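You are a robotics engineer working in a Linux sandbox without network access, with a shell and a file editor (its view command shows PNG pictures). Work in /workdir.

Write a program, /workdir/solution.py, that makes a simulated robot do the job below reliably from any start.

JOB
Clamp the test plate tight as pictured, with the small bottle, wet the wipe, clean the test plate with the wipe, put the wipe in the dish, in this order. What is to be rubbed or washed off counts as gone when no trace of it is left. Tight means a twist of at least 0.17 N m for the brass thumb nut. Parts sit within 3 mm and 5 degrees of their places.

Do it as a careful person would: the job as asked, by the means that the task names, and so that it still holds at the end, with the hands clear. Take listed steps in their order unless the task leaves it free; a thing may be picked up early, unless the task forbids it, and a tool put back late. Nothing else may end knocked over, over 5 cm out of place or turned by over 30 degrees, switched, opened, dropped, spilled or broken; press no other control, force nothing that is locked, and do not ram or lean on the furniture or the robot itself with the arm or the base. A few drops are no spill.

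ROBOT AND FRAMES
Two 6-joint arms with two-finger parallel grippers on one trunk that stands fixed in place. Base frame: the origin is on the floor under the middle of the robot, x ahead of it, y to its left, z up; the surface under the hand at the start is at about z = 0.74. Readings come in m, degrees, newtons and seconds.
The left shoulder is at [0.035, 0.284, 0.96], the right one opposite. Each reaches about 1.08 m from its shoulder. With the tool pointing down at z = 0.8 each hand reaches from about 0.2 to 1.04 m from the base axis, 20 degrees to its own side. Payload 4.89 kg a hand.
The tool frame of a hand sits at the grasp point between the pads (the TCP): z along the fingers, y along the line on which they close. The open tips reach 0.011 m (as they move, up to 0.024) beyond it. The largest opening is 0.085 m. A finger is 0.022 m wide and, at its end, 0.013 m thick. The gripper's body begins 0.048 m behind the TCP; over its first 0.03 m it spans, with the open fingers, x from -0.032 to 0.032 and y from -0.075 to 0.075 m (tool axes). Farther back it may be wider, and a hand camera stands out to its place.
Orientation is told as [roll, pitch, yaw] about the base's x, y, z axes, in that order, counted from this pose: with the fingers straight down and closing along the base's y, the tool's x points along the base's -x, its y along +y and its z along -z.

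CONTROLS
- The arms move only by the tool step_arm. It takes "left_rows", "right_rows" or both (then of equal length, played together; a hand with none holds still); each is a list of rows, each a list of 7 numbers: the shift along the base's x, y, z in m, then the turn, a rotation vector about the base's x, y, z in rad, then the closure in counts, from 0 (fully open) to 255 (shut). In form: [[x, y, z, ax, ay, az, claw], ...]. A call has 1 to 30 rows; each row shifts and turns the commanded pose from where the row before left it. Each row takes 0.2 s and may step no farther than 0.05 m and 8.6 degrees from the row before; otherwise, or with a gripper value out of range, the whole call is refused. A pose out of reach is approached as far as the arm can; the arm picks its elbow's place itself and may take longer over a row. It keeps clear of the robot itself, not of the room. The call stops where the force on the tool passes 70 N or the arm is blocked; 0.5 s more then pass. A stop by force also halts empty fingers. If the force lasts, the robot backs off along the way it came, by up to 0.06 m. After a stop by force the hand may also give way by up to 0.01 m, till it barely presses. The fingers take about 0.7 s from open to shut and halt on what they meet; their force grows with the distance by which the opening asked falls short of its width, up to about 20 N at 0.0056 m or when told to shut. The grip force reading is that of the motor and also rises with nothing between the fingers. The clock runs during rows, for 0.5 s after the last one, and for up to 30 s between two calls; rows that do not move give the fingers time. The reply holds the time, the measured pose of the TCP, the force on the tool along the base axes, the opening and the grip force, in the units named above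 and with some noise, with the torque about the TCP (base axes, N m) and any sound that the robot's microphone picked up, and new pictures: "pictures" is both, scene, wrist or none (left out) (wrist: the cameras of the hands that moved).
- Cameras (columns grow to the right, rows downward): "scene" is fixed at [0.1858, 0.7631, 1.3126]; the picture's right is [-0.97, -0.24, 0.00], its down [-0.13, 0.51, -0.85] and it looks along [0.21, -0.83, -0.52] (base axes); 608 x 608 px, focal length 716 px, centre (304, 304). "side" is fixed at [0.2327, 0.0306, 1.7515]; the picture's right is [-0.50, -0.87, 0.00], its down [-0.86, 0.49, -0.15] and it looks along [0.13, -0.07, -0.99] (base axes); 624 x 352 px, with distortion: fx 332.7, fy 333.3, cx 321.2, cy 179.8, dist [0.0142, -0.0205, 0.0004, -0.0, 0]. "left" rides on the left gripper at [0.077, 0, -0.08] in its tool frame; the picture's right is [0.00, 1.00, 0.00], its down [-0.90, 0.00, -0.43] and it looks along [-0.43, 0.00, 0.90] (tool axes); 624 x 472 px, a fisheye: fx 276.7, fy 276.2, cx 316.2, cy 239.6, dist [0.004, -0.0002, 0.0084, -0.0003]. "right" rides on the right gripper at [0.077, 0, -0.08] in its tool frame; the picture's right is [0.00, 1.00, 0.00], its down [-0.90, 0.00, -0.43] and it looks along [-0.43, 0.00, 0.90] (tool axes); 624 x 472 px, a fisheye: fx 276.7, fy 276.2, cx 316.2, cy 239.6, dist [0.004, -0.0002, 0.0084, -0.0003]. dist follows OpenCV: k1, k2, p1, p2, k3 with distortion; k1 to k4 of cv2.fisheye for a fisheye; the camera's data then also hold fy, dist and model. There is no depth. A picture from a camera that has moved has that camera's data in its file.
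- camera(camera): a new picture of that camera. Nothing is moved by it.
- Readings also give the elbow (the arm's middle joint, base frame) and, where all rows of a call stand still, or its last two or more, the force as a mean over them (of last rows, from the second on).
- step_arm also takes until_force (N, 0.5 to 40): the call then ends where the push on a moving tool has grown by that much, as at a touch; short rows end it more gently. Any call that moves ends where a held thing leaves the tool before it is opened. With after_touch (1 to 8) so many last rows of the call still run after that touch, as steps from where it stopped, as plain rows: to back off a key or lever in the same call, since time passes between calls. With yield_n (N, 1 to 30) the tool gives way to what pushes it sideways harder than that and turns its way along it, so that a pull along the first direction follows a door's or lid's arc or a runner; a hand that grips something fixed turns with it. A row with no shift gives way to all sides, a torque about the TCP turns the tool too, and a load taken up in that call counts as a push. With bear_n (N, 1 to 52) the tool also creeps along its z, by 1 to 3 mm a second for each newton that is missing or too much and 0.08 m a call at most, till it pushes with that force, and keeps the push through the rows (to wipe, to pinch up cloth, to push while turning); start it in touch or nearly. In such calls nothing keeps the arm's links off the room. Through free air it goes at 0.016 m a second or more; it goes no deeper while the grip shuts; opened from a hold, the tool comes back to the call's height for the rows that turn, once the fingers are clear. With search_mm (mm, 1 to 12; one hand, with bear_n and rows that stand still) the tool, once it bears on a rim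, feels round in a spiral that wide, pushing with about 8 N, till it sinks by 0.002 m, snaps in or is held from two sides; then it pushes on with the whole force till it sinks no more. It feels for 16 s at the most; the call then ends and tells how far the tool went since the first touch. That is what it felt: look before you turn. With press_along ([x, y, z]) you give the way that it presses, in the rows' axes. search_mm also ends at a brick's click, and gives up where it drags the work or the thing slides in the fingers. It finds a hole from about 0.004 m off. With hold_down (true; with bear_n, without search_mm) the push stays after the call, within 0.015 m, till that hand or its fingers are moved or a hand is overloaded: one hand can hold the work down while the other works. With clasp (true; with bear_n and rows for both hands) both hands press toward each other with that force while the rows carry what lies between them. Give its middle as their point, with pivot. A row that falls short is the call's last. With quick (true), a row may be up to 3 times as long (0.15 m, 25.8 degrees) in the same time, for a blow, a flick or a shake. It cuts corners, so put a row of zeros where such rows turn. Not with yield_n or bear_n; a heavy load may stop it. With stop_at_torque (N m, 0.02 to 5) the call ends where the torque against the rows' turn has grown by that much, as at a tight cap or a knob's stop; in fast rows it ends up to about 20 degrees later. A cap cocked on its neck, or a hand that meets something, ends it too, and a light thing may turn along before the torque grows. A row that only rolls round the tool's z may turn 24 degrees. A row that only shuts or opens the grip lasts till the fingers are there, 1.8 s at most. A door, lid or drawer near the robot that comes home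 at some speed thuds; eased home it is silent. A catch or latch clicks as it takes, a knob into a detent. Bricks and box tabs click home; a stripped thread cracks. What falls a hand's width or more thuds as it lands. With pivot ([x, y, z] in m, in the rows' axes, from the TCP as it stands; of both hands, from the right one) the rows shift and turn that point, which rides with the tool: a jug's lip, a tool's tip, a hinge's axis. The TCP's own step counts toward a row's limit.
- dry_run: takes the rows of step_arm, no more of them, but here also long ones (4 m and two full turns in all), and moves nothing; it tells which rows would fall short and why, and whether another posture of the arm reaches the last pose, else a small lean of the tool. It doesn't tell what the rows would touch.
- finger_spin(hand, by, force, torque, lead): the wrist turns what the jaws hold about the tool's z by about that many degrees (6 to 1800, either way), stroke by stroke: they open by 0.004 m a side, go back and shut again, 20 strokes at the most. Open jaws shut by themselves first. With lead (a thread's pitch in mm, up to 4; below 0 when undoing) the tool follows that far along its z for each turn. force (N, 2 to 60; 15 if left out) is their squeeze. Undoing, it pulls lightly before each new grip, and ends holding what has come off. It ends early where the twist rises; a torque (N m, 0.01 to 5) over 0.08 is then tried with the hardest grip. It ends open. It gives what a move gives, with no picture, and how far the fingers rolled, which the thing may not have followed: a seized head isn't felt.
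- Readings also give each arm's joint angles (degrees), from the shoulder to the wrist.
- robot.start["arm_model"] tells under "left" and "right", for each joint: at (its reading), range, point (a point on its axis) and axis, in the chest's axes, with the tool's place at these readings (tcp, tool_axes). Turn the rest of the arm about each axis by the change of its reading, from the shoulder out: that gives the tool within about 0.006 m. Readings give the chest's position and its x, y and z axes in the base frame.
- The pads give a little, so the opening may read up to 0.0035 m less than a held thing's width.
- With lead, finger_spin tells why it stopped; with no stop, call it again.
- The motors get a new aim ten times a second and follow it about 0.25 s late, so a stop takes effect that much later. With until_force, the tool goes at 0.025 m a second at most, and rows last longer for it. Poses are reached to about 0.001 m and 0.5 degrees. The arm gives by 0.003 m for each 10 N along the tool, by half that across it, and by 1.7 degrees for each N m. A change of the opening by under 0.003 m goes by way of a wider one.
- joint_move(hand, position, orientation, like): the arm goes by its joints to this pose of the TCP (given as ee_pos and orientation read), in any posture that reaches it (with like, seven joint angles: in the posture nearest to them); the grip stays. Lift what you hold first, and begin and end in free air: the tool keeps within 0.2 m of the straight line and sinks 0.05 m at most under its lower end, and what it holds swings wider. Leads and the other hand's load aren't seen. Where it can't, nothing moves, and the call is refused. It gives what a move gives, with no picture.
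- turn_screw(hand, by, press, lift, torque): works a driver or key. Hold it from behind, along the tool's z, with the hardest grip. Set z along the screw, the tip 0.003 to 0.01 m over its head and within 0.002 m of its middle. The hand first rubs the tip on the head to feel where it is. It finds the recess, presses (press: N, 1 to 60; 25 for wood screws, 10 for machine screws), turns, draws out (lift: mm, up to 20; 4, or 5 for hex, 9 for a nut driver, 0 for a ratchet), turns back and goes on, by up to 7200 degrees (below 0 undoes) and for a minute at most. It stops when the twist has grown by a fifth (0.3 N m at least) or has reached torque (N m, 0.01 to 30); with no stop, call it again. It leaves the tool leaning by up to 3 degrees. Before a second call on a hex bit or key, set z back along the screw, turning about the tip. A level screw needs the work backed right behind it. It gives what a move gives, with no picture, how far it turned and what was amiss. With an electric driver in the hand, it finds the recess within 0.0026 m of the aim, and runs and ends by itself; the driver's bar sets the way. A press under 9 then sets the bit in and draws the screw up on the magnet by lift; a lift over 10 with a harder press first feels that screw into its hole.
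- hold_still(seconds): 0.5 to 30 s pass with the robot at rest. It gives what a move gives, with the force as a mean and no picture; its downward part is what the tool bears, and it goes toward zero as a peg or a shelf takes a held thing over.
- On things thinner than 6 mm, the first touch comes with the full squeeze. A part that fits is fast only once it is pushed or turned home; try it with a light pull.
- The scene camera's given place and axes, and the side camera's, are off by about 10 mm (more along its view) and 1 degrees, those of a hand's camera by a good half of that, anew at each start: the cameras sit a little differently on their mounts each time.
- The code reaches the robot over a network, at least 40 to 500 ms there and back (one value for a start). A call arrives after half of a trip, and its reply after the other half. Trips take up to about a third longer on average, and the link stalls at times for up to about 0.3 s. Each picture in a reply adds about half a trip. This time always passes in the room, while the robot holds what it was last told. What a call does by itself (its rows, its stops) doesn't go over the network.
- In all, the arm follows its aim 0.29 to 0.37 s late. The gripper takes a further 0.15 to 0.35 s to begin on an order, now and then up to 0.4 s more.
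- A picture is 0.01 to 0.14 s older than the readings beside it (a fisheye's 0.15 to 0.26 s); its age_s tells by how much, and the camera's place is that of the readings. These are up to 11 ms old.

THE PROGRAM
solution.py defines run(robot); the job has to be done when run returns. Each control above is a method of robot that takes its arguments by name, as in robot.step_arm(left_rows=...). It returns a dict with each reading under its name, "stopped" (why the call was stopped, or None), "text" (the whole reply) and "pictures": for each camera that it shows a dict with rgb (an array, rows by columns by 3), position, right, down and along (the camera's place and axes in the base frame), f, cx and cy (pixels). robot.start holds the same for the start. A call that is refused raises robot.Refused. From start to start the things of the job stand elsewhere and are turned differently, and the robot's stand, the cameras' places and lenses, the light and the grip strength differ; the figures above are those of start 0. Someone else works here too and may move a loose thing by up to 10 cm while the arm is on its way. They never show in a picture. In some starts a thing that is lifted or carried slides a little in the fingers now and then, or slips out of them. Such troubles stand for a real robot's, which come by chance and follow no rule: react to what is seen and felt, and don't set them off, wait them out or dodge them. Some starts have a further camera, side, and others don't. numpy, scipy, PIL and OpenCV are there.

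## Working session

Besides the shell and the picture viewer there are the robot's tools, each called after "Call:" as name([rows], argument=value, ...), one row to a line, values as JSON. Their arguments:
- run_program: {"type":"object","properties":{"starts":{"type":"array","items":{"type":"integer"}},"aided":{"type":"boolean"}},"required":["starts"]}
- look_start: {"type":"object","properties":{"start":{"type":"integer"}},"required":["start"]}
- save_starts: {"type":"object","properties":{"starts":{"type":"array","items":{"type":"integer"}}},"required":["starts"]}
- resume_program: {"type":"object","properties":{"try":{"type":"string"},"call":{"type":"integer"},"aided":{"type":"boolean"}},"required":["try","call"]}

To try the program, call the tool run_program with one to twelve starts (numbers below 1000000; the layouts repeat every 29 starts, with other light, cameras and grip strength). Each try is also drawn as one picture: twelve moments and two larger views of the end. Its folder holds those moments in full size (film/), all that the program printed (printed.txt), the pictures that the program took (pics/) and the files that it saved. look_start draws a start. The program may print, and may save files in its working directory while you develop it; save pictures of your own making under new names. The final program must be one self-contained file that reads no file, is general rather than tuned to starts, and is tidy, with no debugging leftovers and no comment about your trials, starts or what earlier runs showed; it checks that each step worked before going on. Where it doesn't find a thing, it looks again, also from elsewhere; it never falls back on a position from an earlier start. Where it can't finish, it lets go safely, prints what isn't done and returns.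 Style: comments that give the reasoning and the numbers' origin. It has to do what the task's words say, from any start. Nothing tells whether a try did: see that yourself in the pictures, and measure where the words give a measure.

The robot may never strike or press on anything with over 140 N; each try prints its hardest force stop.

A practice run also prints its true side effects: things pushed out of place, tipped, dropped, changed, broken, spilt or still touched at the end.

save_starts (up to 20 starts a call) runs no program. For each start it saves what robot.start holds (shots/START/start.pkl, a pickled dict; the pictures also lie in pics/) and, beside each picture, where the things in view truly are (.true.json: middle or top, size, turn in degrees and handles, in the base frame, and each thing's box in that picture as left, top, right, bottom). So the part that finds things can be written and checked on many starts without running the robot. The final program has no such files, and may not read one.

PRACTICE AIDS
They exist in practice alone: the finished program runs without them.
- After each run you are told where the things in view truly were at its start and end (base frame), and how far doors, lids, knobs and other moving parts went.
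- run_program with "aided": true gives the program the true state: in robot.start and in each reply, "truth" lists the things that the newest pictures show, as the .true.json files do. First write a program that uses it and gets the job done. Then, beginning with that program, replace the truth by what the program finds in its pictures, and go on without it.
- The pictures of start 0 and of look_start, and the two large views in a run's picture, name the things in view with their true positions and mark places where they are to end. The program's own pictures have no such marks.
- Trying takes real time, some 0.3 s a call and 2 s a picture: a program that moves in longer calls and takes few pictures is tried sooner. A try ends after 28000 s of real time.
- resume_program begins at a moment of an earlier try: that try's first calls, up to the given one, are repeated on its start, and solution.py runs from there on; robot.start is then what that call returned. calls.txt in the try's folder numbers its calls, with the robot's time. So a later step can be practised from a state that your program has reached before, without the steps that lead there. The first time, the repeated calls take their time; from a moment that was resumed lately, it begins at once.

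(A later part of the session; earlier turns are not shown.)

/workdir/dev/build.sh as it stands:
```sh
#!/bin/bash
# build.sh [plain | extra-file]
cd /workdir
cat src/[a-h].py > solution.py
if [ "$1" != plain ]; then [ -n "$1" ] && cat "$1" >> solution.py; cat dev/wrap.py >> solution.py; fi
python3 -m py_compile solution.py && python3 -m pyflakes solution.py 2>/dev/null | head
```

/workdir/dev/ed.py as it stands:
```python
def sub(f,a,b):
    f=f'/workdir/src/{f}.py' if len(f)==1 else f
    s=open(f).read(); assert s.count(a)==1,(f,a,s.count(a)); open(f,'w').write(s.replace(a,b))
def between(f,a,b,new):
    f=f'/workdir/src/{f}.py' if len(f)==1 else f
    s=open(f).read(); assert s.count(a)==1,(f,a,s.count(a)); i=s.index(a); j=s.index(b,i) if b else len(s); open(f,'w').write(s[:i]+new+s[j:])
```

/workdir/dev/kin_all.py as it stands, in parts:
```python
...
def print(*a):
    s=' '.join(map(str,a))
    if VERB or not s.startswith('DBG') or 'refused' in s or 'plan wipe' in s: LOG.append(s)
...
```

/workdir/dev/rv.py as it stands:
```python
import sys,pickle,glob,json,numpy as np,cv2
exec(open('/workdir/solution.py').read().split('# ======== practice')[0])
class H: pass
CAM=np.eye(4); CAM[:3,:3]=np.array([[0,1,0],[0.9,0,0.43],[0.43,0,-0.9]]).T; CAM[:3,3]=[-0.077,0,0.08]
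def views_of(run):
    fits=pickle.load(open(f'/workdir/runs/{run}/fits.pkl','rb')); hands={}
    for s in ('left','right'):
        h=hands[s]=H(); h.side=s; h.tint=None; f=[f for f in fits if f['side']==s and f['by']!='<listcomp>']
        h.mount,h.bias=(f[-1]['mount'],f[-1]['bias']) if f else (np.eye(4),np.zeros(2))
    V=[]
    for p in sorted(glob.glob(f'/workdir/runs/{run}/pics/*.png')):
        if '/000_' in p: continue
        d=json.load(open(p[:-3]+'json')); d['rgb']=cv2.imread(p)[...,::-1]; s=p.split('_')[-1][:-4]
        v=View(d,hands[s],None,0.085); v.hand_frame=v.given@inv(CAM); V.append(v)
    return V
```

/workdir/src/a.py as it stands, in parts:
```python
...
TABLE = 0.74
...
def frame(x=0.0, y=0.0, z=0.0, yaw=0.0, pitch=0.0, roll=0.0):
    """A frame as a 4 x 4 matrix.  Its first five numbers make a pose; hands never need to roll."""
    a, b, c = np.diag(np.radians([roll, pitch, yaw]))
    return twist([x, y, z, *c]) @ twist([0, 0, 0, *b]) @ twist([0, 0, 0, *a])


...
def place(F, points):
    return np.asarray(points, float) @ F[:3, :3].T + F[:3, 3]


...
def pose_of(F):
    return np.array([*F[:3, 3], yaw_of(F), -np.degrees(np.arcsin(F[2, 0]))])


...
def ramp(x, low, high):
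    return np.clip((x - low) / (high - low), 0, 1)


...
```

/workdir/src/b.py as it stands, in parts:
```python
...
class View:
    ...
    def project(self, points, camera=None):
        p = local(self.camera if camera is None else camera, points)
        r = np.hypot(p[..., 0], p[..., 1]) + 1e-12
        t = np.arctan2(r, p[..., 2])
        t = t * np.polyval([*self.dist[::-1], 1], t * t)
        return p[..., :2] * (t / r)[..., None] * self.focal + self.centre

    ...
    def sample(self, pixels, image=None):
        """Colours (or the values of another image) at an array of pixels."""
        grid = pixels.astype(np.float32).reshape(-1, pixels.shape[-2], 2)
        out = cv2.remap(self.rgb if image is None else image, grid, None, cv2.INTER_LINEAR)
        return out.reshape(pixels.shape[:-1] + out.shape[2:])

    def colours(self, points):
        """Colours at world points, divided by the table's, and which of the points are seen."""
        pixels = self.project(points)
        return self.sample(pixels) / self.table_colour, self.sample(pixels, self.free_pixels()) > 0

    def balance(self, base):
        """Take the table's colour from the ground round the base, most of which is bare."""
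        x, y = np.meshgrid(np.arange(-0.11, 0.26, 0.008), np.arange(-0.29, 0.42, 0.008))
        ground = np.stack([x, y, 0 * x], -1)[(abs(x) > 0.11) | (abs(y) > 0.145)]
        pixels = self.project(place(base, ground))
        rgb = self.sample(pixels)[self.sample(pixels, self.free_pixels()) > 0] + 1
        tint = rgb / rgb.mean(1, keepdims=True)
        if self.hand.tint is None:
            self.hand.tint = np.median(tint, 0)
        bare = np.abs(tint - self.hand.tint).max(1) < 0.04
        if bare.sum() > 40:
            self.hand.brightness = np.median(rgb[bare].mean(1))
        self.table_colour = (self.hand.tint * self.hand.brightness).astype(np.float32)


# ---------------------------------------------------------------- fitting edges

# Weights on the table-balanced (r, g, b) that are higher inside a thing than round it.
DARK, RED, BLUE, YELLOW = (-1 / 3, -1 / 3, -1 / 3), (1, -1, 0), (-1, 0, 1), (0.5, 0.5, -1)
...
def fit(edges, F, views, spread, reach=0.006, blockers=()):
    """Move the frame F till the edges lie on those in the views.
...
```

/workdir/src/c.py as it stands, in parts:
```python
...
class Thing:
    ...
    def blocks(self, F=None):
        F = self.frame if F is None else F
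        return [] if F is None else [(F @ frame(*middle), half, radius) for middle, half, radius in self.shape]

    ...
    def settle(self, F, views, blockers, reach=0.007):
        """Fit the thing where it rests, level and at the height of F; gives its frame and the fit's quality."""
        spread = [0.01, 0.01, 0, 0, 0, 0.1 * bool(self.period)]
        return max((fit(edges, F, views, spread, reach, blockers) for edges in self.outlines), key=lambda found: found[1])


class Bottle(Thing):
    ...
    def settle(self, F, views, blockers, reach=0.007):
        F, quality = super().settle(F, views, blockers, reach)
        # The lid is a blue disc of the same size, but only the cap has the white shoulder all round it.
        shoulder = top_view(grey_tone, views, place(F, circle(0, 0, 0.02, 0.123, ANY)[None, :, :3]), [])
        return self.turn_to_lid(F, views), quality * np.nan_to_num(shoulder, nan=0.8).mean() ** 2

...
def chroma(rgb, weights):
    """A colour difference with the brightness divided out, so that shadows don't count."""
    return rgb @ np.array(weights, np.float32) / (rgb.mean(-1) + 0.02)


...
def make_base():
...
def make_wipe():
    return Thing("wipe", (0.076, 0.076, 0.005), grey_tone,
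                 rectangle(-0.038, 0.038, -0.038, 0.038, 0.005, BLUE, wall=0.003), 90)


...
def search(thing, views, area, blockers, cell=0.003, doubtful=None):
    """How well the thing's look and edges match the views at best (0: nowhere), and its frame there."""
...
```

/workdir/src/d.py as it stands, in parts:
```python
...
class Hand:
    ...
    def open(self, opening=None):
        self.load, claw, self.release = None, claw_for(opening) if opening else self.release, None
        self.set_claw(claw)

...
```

```bash
cd /workdir && cp -r src src_060 && python3 - <<'E'
exec(open('/workdir/dev/ed.py').read())
sub('b','''        self.table_colour = (self.hand.tint * self.hand.brightness).astype(np.float32)
''','''        self.table_colour = (self.hand.tint * self.hand.brightness).astype(np.float32)
        # Overexposed cloth and metal have lost their hue.  It is given back: their red is 0.84 of their blue.
        red, blue = self.rgb[..., 0], self.rgb[..., 2]
        red -= ramp(blue, 245, 254) * np.maximum(red - 0.84 * blue * self.hand.tint[0] / self.hand.tint[2], 0)
''')
E
dev/build.sh; python3 - <<'E'
exec(open('/workdir/dev/rv.py').read())
V=views_of('061_start88'); base=frame(0.452,-0.05,TABLE)
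w=make_wipe(); W=frame(0.402,-0.26,TABLE,8)
u,v_=np.mgrid[-0.03:0.031:0.004,-0.03:0.031:0.004]; sp=place(W,np.stack([u,v_,0*u+.004],-1))
for i,v in enumerate(V[:18]+V[69:72]):
    v.balance(base); rgb,seen=v.colours(sp)
    if seen.mean()>0.3:
        F,q=w.settle(W,[v],[])
        print(i,v.hand.side,v.table_colour.round(),np.median(v.sample(v.project(sp))[seen],0).round(),np.median(chroma(rgb,BLUE)[seen]).round(3),round(q,2), (pose_of(F)-pose_of(W)).round(4)[[0,1,3]])
b=make_base(); b.frame=base
for sub in (V[:18],V[2:7],V[10:15]):
    m,F=search(w,sub,(base,(-0.18,0.38),(-0.42,0.5)),b.blocks()[:1]); print(m,F if F is None else pose_of(F).round(4))
E
```

```text
0 right [225. 221. 208.] [231. 255. 255.] 0.17 0.97 [-0.0074 -0.0019 -0.5877]
1 left [174. 168. 156.] [205. 210. 220.] 0.176 0.97 [-0.0002 -0.0005  0.0663]
2 right [200. 197. 185.] [231. 255. 255.] 0.17 0.92 [-0.007   0.0008 -0.682 ]
3 right [214. 211. 198.] [231. 255. 255.] 0.17 0.27 [3.4000e-03 1.9000e-03 3.5271e+00]
5 right [213. 209. 197.] [231. 255. 255.] 0.17 0.0 [ 0.0012 -0.0057 -0.5798]
6 right [193. 189. 179.] [231. 255. 255.] 0.17 0.97 [-0.0056  0.0009  0.1327]
7 right [212. 209. 197.] [231. 255. 255.] 0.17 0.36 [-0.0055 -0.0049 -0.4542]
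9 right [203. 200. 188.] [231. 255. 255.] 0.17 0.49 [-0.0046 -0.0078 -0.3774]
10 left [184. 178. 166.] [238. 249. 255.] 0.172 0.97 [-0.0001 -0.0008  0.0822]
11 left [187. 181. 168.] [238. 249. 255.] 0.172 0.97 [-0.0001 -0.0004 -0.0068]
12 left [158. 153. 142.] [218. 223. 234.] 0.175 0.97 [-0.0005 -0.0004  0.2095]
13 left [176. 171. 158.] [235. 240. 252.] 0.175 0.97 [ 0.     -0.0001  0.0801]
16 left [171. 165. 153.] [223. 229. 240.] 0.175 0.55 [-0.     -0.0001  0.0129]
17 left [163. 158. 147.] [209. 214. 224.] 0.175 0.49 [0.0002 0.0002 0.0477]
18 left [182. 176. 163.] [226. 231. 242.] 0.176 0.97 [0.0002 0.0003 0.0234]
19 right [190. 187. 176.] [231. 255. 255.] 0.17 0.0 [ 3.4000e-03  2.0000e-04 -4.4801e+00]
20 right [210. 206. 194.] [231. 255. 255.] 0.17 0.0 [-2.000e-04 -1.000e-04 -4.619e-01]
0.0 None
0.3880494125245322 [ 0.393  -0.2597  0.74    8.7188 -0.    ]
0.9735018333400776 [ 0.4018 -0.2603  0.74    8.0946 -0.    ]
```

```bash
cd /workdir && python3 - <<'E'
exec(open('/workdir/dev/rv.py').read())
np.set_printoptions(suppress=True)
V=views_of('061_start88'); base=frame(0.452,-0.05,TABLE)
b=make_base(); b.frame=base
for v in V: v.balance(base)
V[0].hand.bias=np.array([0.63,0.22])*1e-3
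for win in (0.025,0.002): F,q=fit(b.edges,base,V[2:10],[0.05, 0.05, 0, 0, 0, 0.2] + [0.01] * 3 + [0.02] * 3,win)
print(q)
w=make_wipe(); W=frame(0.402,-0.26,TABLE,8)
for i,v in enumerate(V[:10]):
    F,q=w.settle(W,[v],b.blocks()[:1]); print(i,v.hand.side,round(q,2), (pose_of(F)-pose_of(W)).round(4)[[0,1,3]])
for sub in (V[:18],V[2:7],V[10:15]):
    m,F=search(w,sub,(base,(-0.18,0.38),(-0.42,0.5)),b.blocks()[:1]); print(m,F if F is None else pose_of(F).round(4))
E
```

```text
0.9984326018808778
0 right 0.97 [-0.0005 -0.0002  0.0947]
1 left 0.97 [-0.0002 -0.0005  0.0663]
2 right 0.97 [-0.0001 -0.0001  0.1191]
3 right 0.95 [-0.0004 -0.0005  0.3043]
4 right 0.0 [0. 0. 0.]
5 right 0.97 [ 0.0001 -0.0006  0.0971]
6 right 0.97 [-0.001  -0.0009  0.1847]
7 right 0.92 [-0.0005 -0.0016  0.1231]
8 right 0.0 [0. 0. 0.]
9 right 0.97 [-0.0002  0.0017  0.0649]
0.876975696498521 [ 0.4019 -0.2603  0.74    8.0737 -0.    ]
0.9687286665457883 [ 0.4017 -0.2604  0.74    8.1511 -0.    ]
0.9735018333400776 [ 0.4018 -0.2603  0.74    8.0946 -0.    ]
```

```bash
cd /workdir && for d in runs/05[37]_* runs/060_*; do echo $(basename $d) $(grep "shades" $d/dbg.txt | sed 's/.*above//' | tr -d '[]' | awk '{printf "%s %s|%s   ", $1, $3, $5}') $(grep cover $d/dbg.txt | head -1| awk '{print $6}'); done; grep -B12 -A12 "doesn't run down" runs/060_start91/dbg.txt | cut -c1-200
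```

```text
053_start36 left 1.3|1.37 left 0.8|0.82 1.0
053_start38 left 1.27|1.33 left 0.84|0.86 0.9992099
053_start40 right 1.15|1.16 right 1.04|1.11 1.0
053_start41 left 1.29|1.29 left 0.99|1.14 1.0
053_start44 left 1.31|1.36 left 0.82|0.86 1.0
053_start45 left 1.29|1.3 left 1.09|1.17 1.0
053_start46
053_start50 left 1.39|1.42 left 0.98|1.08 1.0
053_start51 left 1.28|1.3 left 0.87|0.98 1.0
053_start53 left 1.32|1.38 left 0.84|0.87 1.0
053_start54
053_start57 right 1.25|1.33 right 0.86|0.89 0.9999124
057_start59 right 1.3|1.32 right 1.01|1.08 0.9988241
057_start64 left 1.38|1.48 left 0.96|1.01 1.0
057_start66 left 1.34|1.39 left 0.92|1.01 1.0
057_start68 left 1.29|1.36 left 1.13|1.18 1.0
057_start75 right 1.26|1.28 right 1.03|1.13 1.0
057_start76 left 1.3|1.35 left 0.84|0.92 0.997631
057_start77 left 1.21|1.23 left 0.95|1.02 1.0
057_start78 left 1.31|1.33 left 0.87|0.89 1.0
057_start81 left 1.44|1.53 left 1.05|1.15 1.0
057_start83 left 1.41|1.48 left 0.94|1.03 1.0
057_start85 left 1.37|1.4 left 1.11|1.19 1.0
057_start86 right 1.17|1.19 right 0.8|0.83 0.95843464
060_start102 left 1.26|1.34 left 0.81|0.85 1.0
060_start104
060_start112 left 1.36|1.44 left 0.97|1.13 1.0
060_start115 right 1.23|1.27 right 0.75|0.78 0.86023253
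060_start87 right 1.27|1.27 right 0.87|0.92 0.99973387
060_start88 left 1.16|1.23 0.29905367
060_start89 left 1.4|1.49 left 0.86|0.9 1.0
060_start90 left 1.32|1.42 left 0.97|1.02 1.0
060_start91 left 1.15|1.18 left 0.94|0.99 0.9922165
060_start92 left 1.25|1.3 left 0.87|0.98 1.0
060_start93 left 1.38|1.43 left 0.94|0.97 0.71091855
060_start98
[143 p44 605s] DBG line up [-0.1 -0.4] -0.36
[144 p44 607s] DBG thread nut try 0 touched True sunk 0.4 at [0.68 0.21 7.  ] yaw -0.36 F [1.5, -0.5, -3.4]
[145 p44 651s] DBG spin None 720.0 5 [   0.4561   -0.1094    0.8075 -120.2958   -0.4   ] 0.1
[146 p45 657s] DBG nut q=0.97 [ 0.22 -0.16  5.45]
[148 p45 725s] DBG spin None 1080.0 7 [   0.4562   -0.1103    0.7998 -120.0073   -0.6   ] 0.0
[149 p46 731s] DBG nut q=0.97 [-0.03 -0.03  2.62]
[151 p46 802s] DBG spin None 970.0 8 [  0.4559  -0.1102   0.801  170.4003   0.2   ] 0.0
[153 p47 812s] DBG nut q=0.97 [ 0.19 -0.17  0.54]
[155 p47 880s] DBG spin None 548.0 8 [ 0.4562 -0.1098  0.8028 51.6998  0.1   ] 0.0
[156 p48 882s] DBG nut q=0.97 [-0.02 -0.06  0.48]
[158 p48 943s] DBG spin None 720.0 6 [   0.456    -0.1104    0.8028 -118.2951    0.7   ] 0.1
[159 p49 949s] DBG nut q=0.97 [ 0.15 -0.12  0.71]
[160 p49 951s] Trouble: the nut doesn't run down
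[163 p50 955s] DBG nut q=0.97 [ 0.12 -0.19  0.91]
[165 p50 1018s] DBG spin None 720.0 8 [   0.4564   -0.1095    0.8019 -135.2026    0.5   ] 0.0
[166 p51 1025s] DBG nut q=0.97 [-0.03 -0.1   0.58]
[168 p51 1088s] DBG spin None 960.0 6 [  0.4553  -0.1098   0.8018 166.7995  -0.3   ] 0.1
[170 p52 1097s] DBG nut q=0.97 [-0.03 -0.05  0.7 ]
[172 p52 1169s] DBG spin the twist at the wrist rose to the torque asked for 871.0 7 [   0.4561   -0.1095    0.8028 -105.599     0.3   ] 0.0
[173 p53 1174s] DBG nut q=0.97 [-0.01 -0.14  0.48]
[176 p53 1177s] DBG plan red bar left pick [ 0.636  0.222  0.768 85.673 -0.   ] put [ 0.339 -0.07   0.785 89.962 -0.   ] open 0.030
[177 p54 1182s] DBG check red bar q=0.95 moved [-0.5 -0.1  0. ] 0.06
[178 p55 1184s] DBG check red bar q=0.95 moved [ 0. -0.  0.] 0.03
[183 p56 1192s] DBG hold red bar q=0.91 reach 0.003 [ 20.4   0.3 -28.5] [0.25 0.2 ] roll 0.33 op 0.0179 f 21.0
[184 p57 1198s] DBG hold red bar q=0.91 reach 0.003 [ 20.5   0.2 -27.8] [0.2  0.02] roll 0.34 op 0.0179 f 20.8
```

```bash
cd /workdir && awk -F'[][ ]' '$2>=150 && $2<=200' runs/060_start102/dbg.txt | cut -c1-200; echo; awk -F'[][ ]' '$2>=80 && $2<=122' runs/059_start13/dbg.txt | cut -c1-200; echo;  awk -F'[][ ]' '$2>=125 && $2<=160' runs/050_start7/dbg.txt | cut -c1-200; tail -3 runs/050_start7/printed.txt
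```

```text
[150 p40 602s] DBG plan nut left pick [   0.553   -0.11     0.77  -120.083   -0.   ] put [  0.456  -0.16    0.806 -15.083  -0.   ] open 0.037
[151 p41 610s] DBG check nut q=0.80 moved [-0.8 -0.2  0. ] 0.00
[152 p42 612s] DBG check nut q=0.97 moved [0.5 0.  0. ] 0.00
[157 p43 620s] DBG stopped stopped in row 5 (left hand): the held thing left the tool; the commanded pose is now the measured one
[157 p43 620s] Trouble: stopped in row 5 (left hand): the held thing left the tool; the commanded pose is now the measured one
[161 p44 626s] DBG find nut merit 0.92 [ 0.5898 -0.1184  0.74   -0.083  -0.    ]
[162 p44 626s] DBG plan nut left pick [  0.59   -0.118   0.77  -90.083  -0.   ] put [ 0.456 -0.16   0.806 -0.083 -0.   ] open 0.037
[163 p45 631s] DBG check nut q=0.67 moved [ 0.4 -0.6  0. ] 0.00
[164 p46 633s] DBG check nut q=0.70 moved [0.1 2.4 0. ] 0.00
[169 p47 641s] DBG hold nut q=0.59 reach 0.003 [ -0.   -0.1 -30.1] [90.02 -0.2 ] roll -0.10 op 0.0246 f 40.9
[170 p48 646s] DBG hold nut q=0.60 reach 0.008 [ -0.6   0.1 -30.1] [90.02 -0.2 ] roll -0.10 op 0.0246 f 40.7
[171 p48 648s] DBG line up [-0.3  0.5] -0.02
[172 p48 649s] DBG line up [ 0.2 -0.3] -0.12
[173 p48 651s] DBG thread nut try 0 touched True sunk 0.2 at [-0.56  0.4   7.2 ] yaw -0.12 F [-0.6, 0.5, 0.8]
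[174 p48 673s] DBG spin the grip shut on nothing 200.0 2 [  0.4558  -0.1604   0.8043 -20.2993   0.2   ] 32.2
[175 p49 675s] DBG nut q=0.00 [0.  0.  3.5]
[175 p49 675s] Trouble: the nut is not on its stud
[178 p50 681s] DBG nut q=0.17 [  0.06  -0.14 -10.19]
[180 p51 684s] DBG find nut merit 0.84 [ 0.4093 -0.1613  0.756  -0.083  -0.    ]
[181 p51 684s] DBG plan nut left pick [ 0.409 -0.161  0.786 44.917 -0.   ] put [ 0.456 -0.16   0.806 -0.083 -0.   ] open 0.037
[182 p52 691s] DBG check nut q=0.77 moved [0.8 0.2 0. ] 0.00
[183 p53 693s] DBG check nut q=0.87 moved [0.1 0.2 0. ] 0.00
[188 p54 702s] DBG hold nut q=0.95 reach 0.003 [  0.3   0.6 -30.2] [-44.78  -0.  ] roll 0.00 op 0.0248 f 40.9
[189 p55 705s] DBG hold nut q=0.95 reach 0.003 [  0.2   0.1 -30.2] [-44.78   0.  ] roll 0.00 op 0.0248 f 40.7
[190 p55 706s] DBG line up [ 1.4 -0.1] 0.08
[191 p55 707s] DBG line up [0.1 0.5] 0.08
[192 p55 709s] DBG thread nut try 0 touched True sunk 1.7 at [0.53 0.76 5.7 ] yaw 0.18 F [0.9, 0.4, -1.1]
[193 p55 752s] DBG spin None 720.0 5 [   0.456    -0.1598    0.8046 -180.       -0.    ] 0.0
[194 p56 758s] DBG nut q=0.97 [-0.07  0.12  4.66]
[196 p56 826s] DBG spin None 1080.0 7 [  0.4566  -0.1598   0.8    179.7965  -0.4   ] 0.1
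[197 p57 833s] DBG nut q=0.97 [-0.06  0.12  1.97]
[199 p57 874s] DBG spin the twist at the wrist rose to the torque asked for 428.0 5 [  0.4564  -0.1598   0.8016 -31.3      0.4   ] 0.1
[200 p58 876s] DBG nut q=0.97 [-0.13  0.17  0.6 ]

[80 p32 224s] DBG hold silver bar q=0.76 reach 0.003 [ -0.5   0.5 -30.3] [-0.17 -0.52] roll 0.21 op 0.022 f 22.1
[82 p32 229s] Trouble: LET GO silver bar at row 16/16 [0.055 0.001 0.041]
[91 p35 243s] DBG find silver bar merit 0.00 None
[91 p35 243s] DBG truth [([0.51, -0.049, 0.776], -87.0, 9)]
[91 p35 243s] DBG leaning silver bar q=0.99 (array([ 0.5092, -0.0498,  0.7689, 92.8276,  6.9597]), np.float64(8.0))
[92 p35 243s] DBG plan silver bar left pick [ 0.511 -0.061  0.8   92.828  6.96 ] put [ 0.506 -0.065  0.786 89.958 -0.   ] open 0.034
[93 p36 263s] DBG check silver bar q=0.90 moved [-0.1 -0.   0. ] -0.17
[94 p37 265s] DBG check silver bar q=0.88 moved [-0.   0.2 -0. ] 0.09
[98 p37 272s] Trouble: the silver bar is held fast
[99 p37 274s] DBG stopped stopped in row 3 (left hand): the held thing left the tool; the commanded pose is now the measured one
[99 p37 274s] Trouble: stopped in row 3 (left hand): the held thing left the tool; the commanded pose is now the measured one
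[99 p37 274s] FAILED silver
[108 p40 289s] DBG find silver bar merit 0.00 None
[108 p40 289s] DBG truth [([0.512, -0.049, 0.776], -85.0, 10)]
[108 p40 289s] DBG leaning silver bar q=0.97 (array([ 0.5112, -0.0497,  0.7685, 94.8395,  6.6874]), np.float64(8.2))
[109 p40 289s] DBG plan red bar left pick [  0.65    0.167   0.768 108.356  -0.   ] put [ 0.389 -0.07   0.785 89.958 -0.   ] open 0.030
[110 p41 312s] DBG check red bar q=0.95 moved [-0.9  0.5  0. ] -0.06
[111 p42 314s] DBG check red bar q=0.95 moved [0.  0.3 0. ] 0.02
[116 p43 323s] DBG hold red bar q=0.91 reach 0.003 [ 20.7   0.7 -26.4] [0.02 0.24] roll -0.12 op 0.0181 f 22.2
[118 p43 329s] Trouble: LET GO red bar at row 18/19 [-0.064 -0.001  0.033]

[125 p41 432s] DBG plan nut right pick [  0.511  -0.316   0.77  -90.081  -0.   ] put [ 0.506 -0.11   0.806 59.919 -0.   ] open 0.037
[126 p42 437s] DBG check nut q=0.87 moved [-0.  -0.3  0. ] 0.00
[127 p43 439s] DBG check nut q=0.97 moved [-0.2  0.4  0. ] 0.00
[132 p44 447s] DBG hold nut q=0.94 reach 0.003 [  0.9  -0.2 -31. ] [90.02 -0.1 ] roll 0.30 op 0.0248 f 25.5
[133 p45 449s] DBG stopped stopped in row 8 (right hand): the held thing left the tool; the commanded pose is now the measured one
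[133 p45 449s] Trouble: stopped in row 8 (right hand): the held thing left the tool; the commanded pose is now the measured one
[137 p46 455s] DBG find nut merit 0.20 [ 0.5319 -0.3035  0.74   -0.0398 -0.    ]
[139 p47 458s] DBG check bottle q=0.93 moved [ 0.3 -0.1  0. ] 0.00
[140 p47 458s] DBG plan bottle right [   0.673   -0.238    0.868 -127.081  -60.   ] [   0.483   -0.229    0.828 -127.081  -60.   ]
[141 p48 464s] DBG cap 0.98 0.00
[144 p48 469s] DBG squeeze 112 0.8 26.1
[145 p48 471s] DBG squeeze 114 7.1 26.1
[146 p48 472s] DBG squeeze 116 6.9 26.1
[147 p48 474s] DBG squeeze 118 10.2 26.1
[148 p48 475s] DBG squeeze 120 12.7 26.1
[148 p48 475s] DBG grasp 120 0.0484 12.7
[156 p49 490s] DBG check bottle q=0.83 moved [-0.3 -0.6  0. ] 0.00
[157 p49 494s] Not done: tighten the right nut; click the red bar on; wet the wipe; clean the plate; put the wipe in the dish; see that the red bar still holds
[157 p49 494s] DBG cpu 52
[102 384s] Trouble: the left hand fell short
[133 449s] Trouble: stopped in row 8 (right hand): the held thing left the tool; the commanded pose is now the measured one
[157 494s] Not done: tighten the right nut; click the red bar on; wet the wipe; clean the plate; put the wipe in the dish; see that the red bar still holds
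```

```bash
cd /workdir && python3 - <<'E'
import glob,re,os
for d in sorted(glob.glob('runs/05[0-7]_start*')+glob.glob('runs/060_*')):
    if not os.path.exists(d+'/dbg.txt'): continue
    out=[];f=0
    for l in open(d+'/dbg.txt'):
        m=re.search(r'DBG hold nut.* f (\S+)',l)
        if m: f=m.group(1)
        if 'plan nut' in l: out.append('|'+l.split()[6][0])
        m=re.search(r'DBG spin (.*?) (\d+)\.0 (\d+) \[',l)
        if m: out.append(('T' if 'torque asked' in m.group(1) else '' if m.group(1)=='None' else '?')+m.group(2)+'/'+m.group(3))
        m=re.search(r'DBG nut q=\S+ \[.* (\S+) *\]',l)
        if m: out.append('('+m.group(1)[:3]+')')
    if out: print(os.path.basename(d)[:3],d.split('start')[1],f,' '.join(out))
E
grep -h "finger_spin" -A3 runs/060_start91/printed.txt | head; grep -l "finger_spin" dev/*.py
```

```text
050 0 20.1 |r |r 720/5 (4.7) 1080/7 (1.6) 940/7 (0.7) T261/4 (0.7) |r 720/6 (4.4) 1070/7 (1.5) 833/8 (0.0) T195/4 (0.5)
050 13 21.4 |l 720/5 (3.8) 1080/7 (1.3) 741/9 (-0.) T295/9 (0.3) |l 720/6 (5.4) 1070/7 (2.2) 797/8 (0.6) T1/2 (0.4)
050 14 32.7 |l 720/5 (4.3) 1080/7 (1.4) T357/4 (0.2) |l 720/5 (4.7) 1080/7 (1.6) T381/5 (0.8)
050 16 19.6 |l 720/5 (4.6) 1080/7 (1.5) T480/5 (0.5) |l 720/5 (4.0) 1080/7 (1.5) T408/5 (0.4)
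050 4 35.5 |l |l 720/5 (4.3) 1080/7 (1.7) T355/4 (1.3) |l 720/5 (4.8) 1080/7 (1.7) T375/4 (0.7)
050 7 25.5 |l 720/5 (4.7) 1080/7 (1.7) T361/5 (0.6) |r
053 36 44.2 |l 720/5 (4.2) 1080/7 (1.3) T379/5 (0.3) |l 720/6 (4.9) 1070/7 (2.2) T471/5 (1.1)
053 38 37.0 |l 720/5 (4.7) 1080/7 (1.7) T541/6 (0.3) |l |l 720/5 (4.7) 1080/7 (1.9) T336/4 (0.8)
053 40 24.7 |r 720/5 (4.9) 1080/7 (2.) T363/4 (1.0) |r 720/6 (4.6) 1070/7 (1.8) T397/5 (0.5)
053 41 32.8 |l 720/5 (4.4) 1080/7 (1.6) T362/5 (0.3) |l 720/6 (4.8) 1070/7 (1.4) T406/5 (0.3)
053 44 39.9 |l 720/6 (4.3) 1070/7 (1.3) T373/5 (0.8) |l |l 720/5 (4.6) 1080/7 (1.3) T366/4 (0.5)
053 45 23.0 |l 720/5 (4.5) 1080/7 (1.7) T577/7 (0.4) |l 720/5 (4.8) 1080/7 (2.1) T620/9 (0.8)
053 46 37.4 |r 720/5 (4.2) 1080/7 (1.3) T361/4 (0.5) |r ?300/2 (3.5) (-10)
053 50 37.7 |l 720/5 (4.4) 1080/7 (1.3) T381/4 (0.2) |l 720/5 (4.8) 1080/7 (2.1) T371/5 (0.8)
053 51 34.9 |l 720/5 (4.2) 1080/7 (1.7) T487/5 (0.4) |l |l 720/5 (4.6) 1080/7 (1.4) T346/4 (0.8)
053 53 42.9 |l 720/6 (4.0) 1070/7 (1.2) T400/5 (0.2) |l 720/5 (4.5) 1080/7 (1.3) T380/5 (0.2)
053 57 25.7 |l 720/5 (4.2) 1080/7 (1.2) T383/4 (0.3) |r 720/5 (5.0) 1080/7 (2.2) T443/5 (0.7)
057 59 36.8 |l 720/5 (4.5) 1080/7 (2.0) T362/5 (0.9) |r 720/5 (4.5) 1080/7 (1.9) T591/5 (0.4)
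057 64 27.9 |l 720/5 (4.0) 1080/7 (1.3) T381/5 (0.2) |l 720/6 (4.4) 1070/7 (1.6) T397/5 (0.4)
057 66 32.8 |l 720/5 (4.1) 1080/7 (1.2) T380/5 (0.3) |l 720/5 (4.5) 1080/7 (1.5) T381/5 (0.1)
057 68 27.9 |l 720/6 (4.3) 1070/7 (1.8) T617/8 (0.7) |l 720/5 (4.6) 1080/7 (1.7) T412/5 (0.5)
057 75 21.9 |r 720/5 (4.8) 1080/7 (2.1) T382/4 (0.7) |r 720/5 (4.9) 1080/7 (2.2) T606/7 (1.0)
057 76 24.0 |l 720/5 (4.1) 1080/7 (1.2) T800/9 (0.1) |l 720/6 (4.3) 1070/7 (1.1) T628/8 (0.2)
057 77 24.8 |l 720/5 (5.2) 1080/7 (2.0) T559/6 (0.3) |l 720/6 (4.8) 1070/7 (2.0) T427/6 (0.9)
057 78 41.8 |l 720/5 (4.6) 1080/7 (1.6) T382/5 (0.6) |l 720/5 (4.5) 1080/7 (1.5) T371/5 (1.1)
057 81 24.9 |l 720/5 (4.3) 1080/7 (0.7) T382/5 (-0.) |l 720/5 (4.4) 1080/7 (1.7) T382/5 (0.2)
057 83 39.7 |l 720/6 (4.1) 1070/7 (1.1) T376/5 (0.4) |l 720/6 (3.9) 1070/7 (1.4) T401/5 (0.4)
057 85 21.6 |l 720/6 (4.2) 1070/7 (1.4) T412/5 (0.3) |r 720/5 (3.6) 1080/7 (1.0) T488/8 (0.0)
057 86 30.7 |l 720/5 (4.4) 1080/7 (1.3) T383/4 (-0.) |r 720/5 (5.2) 1080/7 (2.0) T392/5 (1.5)
060 102 40.7 |l 720/6 (4.1) 1070/7 (1.2) T372/5 (0.2) |l |l ?200/2 (3.5) (-10) |l 720/5 (4.6) 1080/7 (1.9) T428/5 (0.6)
060 104 42.6 |r 720/5 (4.2) 1080/7 (1.4) T360/4 (0.2) |r 720/5 (4.7) 1080/7 (1.6) T375/4 (0.7)
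060 112 27.7 |l 720/6 (3.9) 1070/7 (1.1) T374/5 (0.3) |l 720/6 (4.3) 1070/7 (1.3) T400/6 (0.2)
060 115 43.1 |l 720/5 (4.7) 1080/7 (1.4) T381/4 (0.7) |r 720/6 (5.1) 1070/7 (2.1) T395/5 (1.0)
060 87 43.8 |r 720/5 (4.1) 1080/7 (1.4) T365/4 (0.3) |r 720/6 (4.6) 1070/7 (1.7) T564/6 (0.5)
060 88 26.2 |l 720/5 (4.4) 1080/7 (1.3) T361/5 (0.2) |r 720/5 (5.1) 1080/7 (2.3) T671/6 (0.2)
060 89 24.5 |l 720/5 (4.4) 1080/7 (1.5) T359/4 (0.5) |l 720/5 (4.7) 1080/7 (1.6) T380/6 (0.7)
060 90 26.6 |l 720/6 (4.5) 1070/7 (1.6) T373/5 (0.6) |l 720/5 (4.8) 1080/7 (1.8) T382/5 (0.8)
060 91 20.5 |l 720/5 (4.8) 1080/7 (1.7) 722/9 (0.3) T454/10 (0.2) |l 720/5 (5.4) 1080/7 (2.6) 970/8 (0.5) 548/8 (0.4) 720/6 (0.7) (0.9) 720/8 (0.5) 960/6 (0.7) T871/7 (0.4)
060 92 35.0 |l 720/5 (4.5) 1080/7 (1.5) T381/5 (0.6) |l 720/6 (5.) 1070/7 (2.) T448/5 (1.0)
060 93 29.1 |l 720/5 (4.7) 1080/7 (1.4) T381/5 (0.4) |l 720/5 (4.8) 1070/7 (1.7) T484/5 (0.5)
060 98 24.7 |l |l (3.5) |l (3.5) |l |l |l |l |l
dev/e17.py
dev/e18.py
dev/e6.py
dev/e7.py
dev/kin_all.py
dev/x_slip.py
```

```bash
cd /workdir; wc -l src/*.py; ls dev runs | head -150
```

```text
   143 src/a.py
   204 src/b.py
   250 src/c.py
   219 src/d.py
   346 src/e.py
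   192 src/f.py
   193 src/g.py
   454 src/h.py
  2001 total
dev:
build.sh
cal1.py
cam.py
dbg.py
e1.py
e10.py
e11.py
e12.py
e13.py
e14.py
e15.py
e16.py
e17.py
e18.py
e19.py
e2.py
e3.py
e4.py
e5.py
e6.py
e7.py
e8.py
e9.py
ed.py
ft.py
gaps.py
kin.py
kin.txt
kin_all.py
lay.py
lay3.py
lib0.py
m2.py
m3.py
mont.py
mos.py
ov.py
p1.py
p_head.py
pl.py
pm.py
pp.py
rv.py
sim.py
slides.py
slips.py
t1.py
t10.py
t11.py
t12.py
t13.py
t14.py
t15.py
t16.py
t17.py
t18.py
t19.py
t2.py
t20.py
t21.py
t22.py
t23.py
t24.py
t25.py
t26.py
t27.py
t28.py
t29.py
t3.py
t30.py
t4.py
t5.py
t6.py
t7.py
t8.py
t9.py
tl.py
tr.py
vt.py
vv.py
wrap.py
x_dose1.py
x_dose2.py
x_dose_head.py
x_drop.py
x_probe.py
x_reach.py
x_slip.py
x_stair.py
x_tip.py
x_truth.py
x_wet.py

runs:
003_start0
004_start3
005_start3
006_start3
007_start3
008_start3
009_start3
010_start3
011_start3
012_start3
013_start3
014_start3
015_start3
016_start3
017_start3
018_start3
019_start3
020_start3
021_start3
022_start3
023_start3
024_start3
025_start0
025_start11
026_start0
026_start11
027_start3
028_start3
029_start3
030_start0
030_start1
030_start11
030_start14
030_start15
030_start16
030_start20
030_start21
030_start25
030_start27
030_start5
030_start7
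031_start1
031_start3
032_start1
032_start14
032_start27
032_start3
033_start1
033_start14
033_start3
034_start0
034_start1
034_start8
035_start1
036_start1
```

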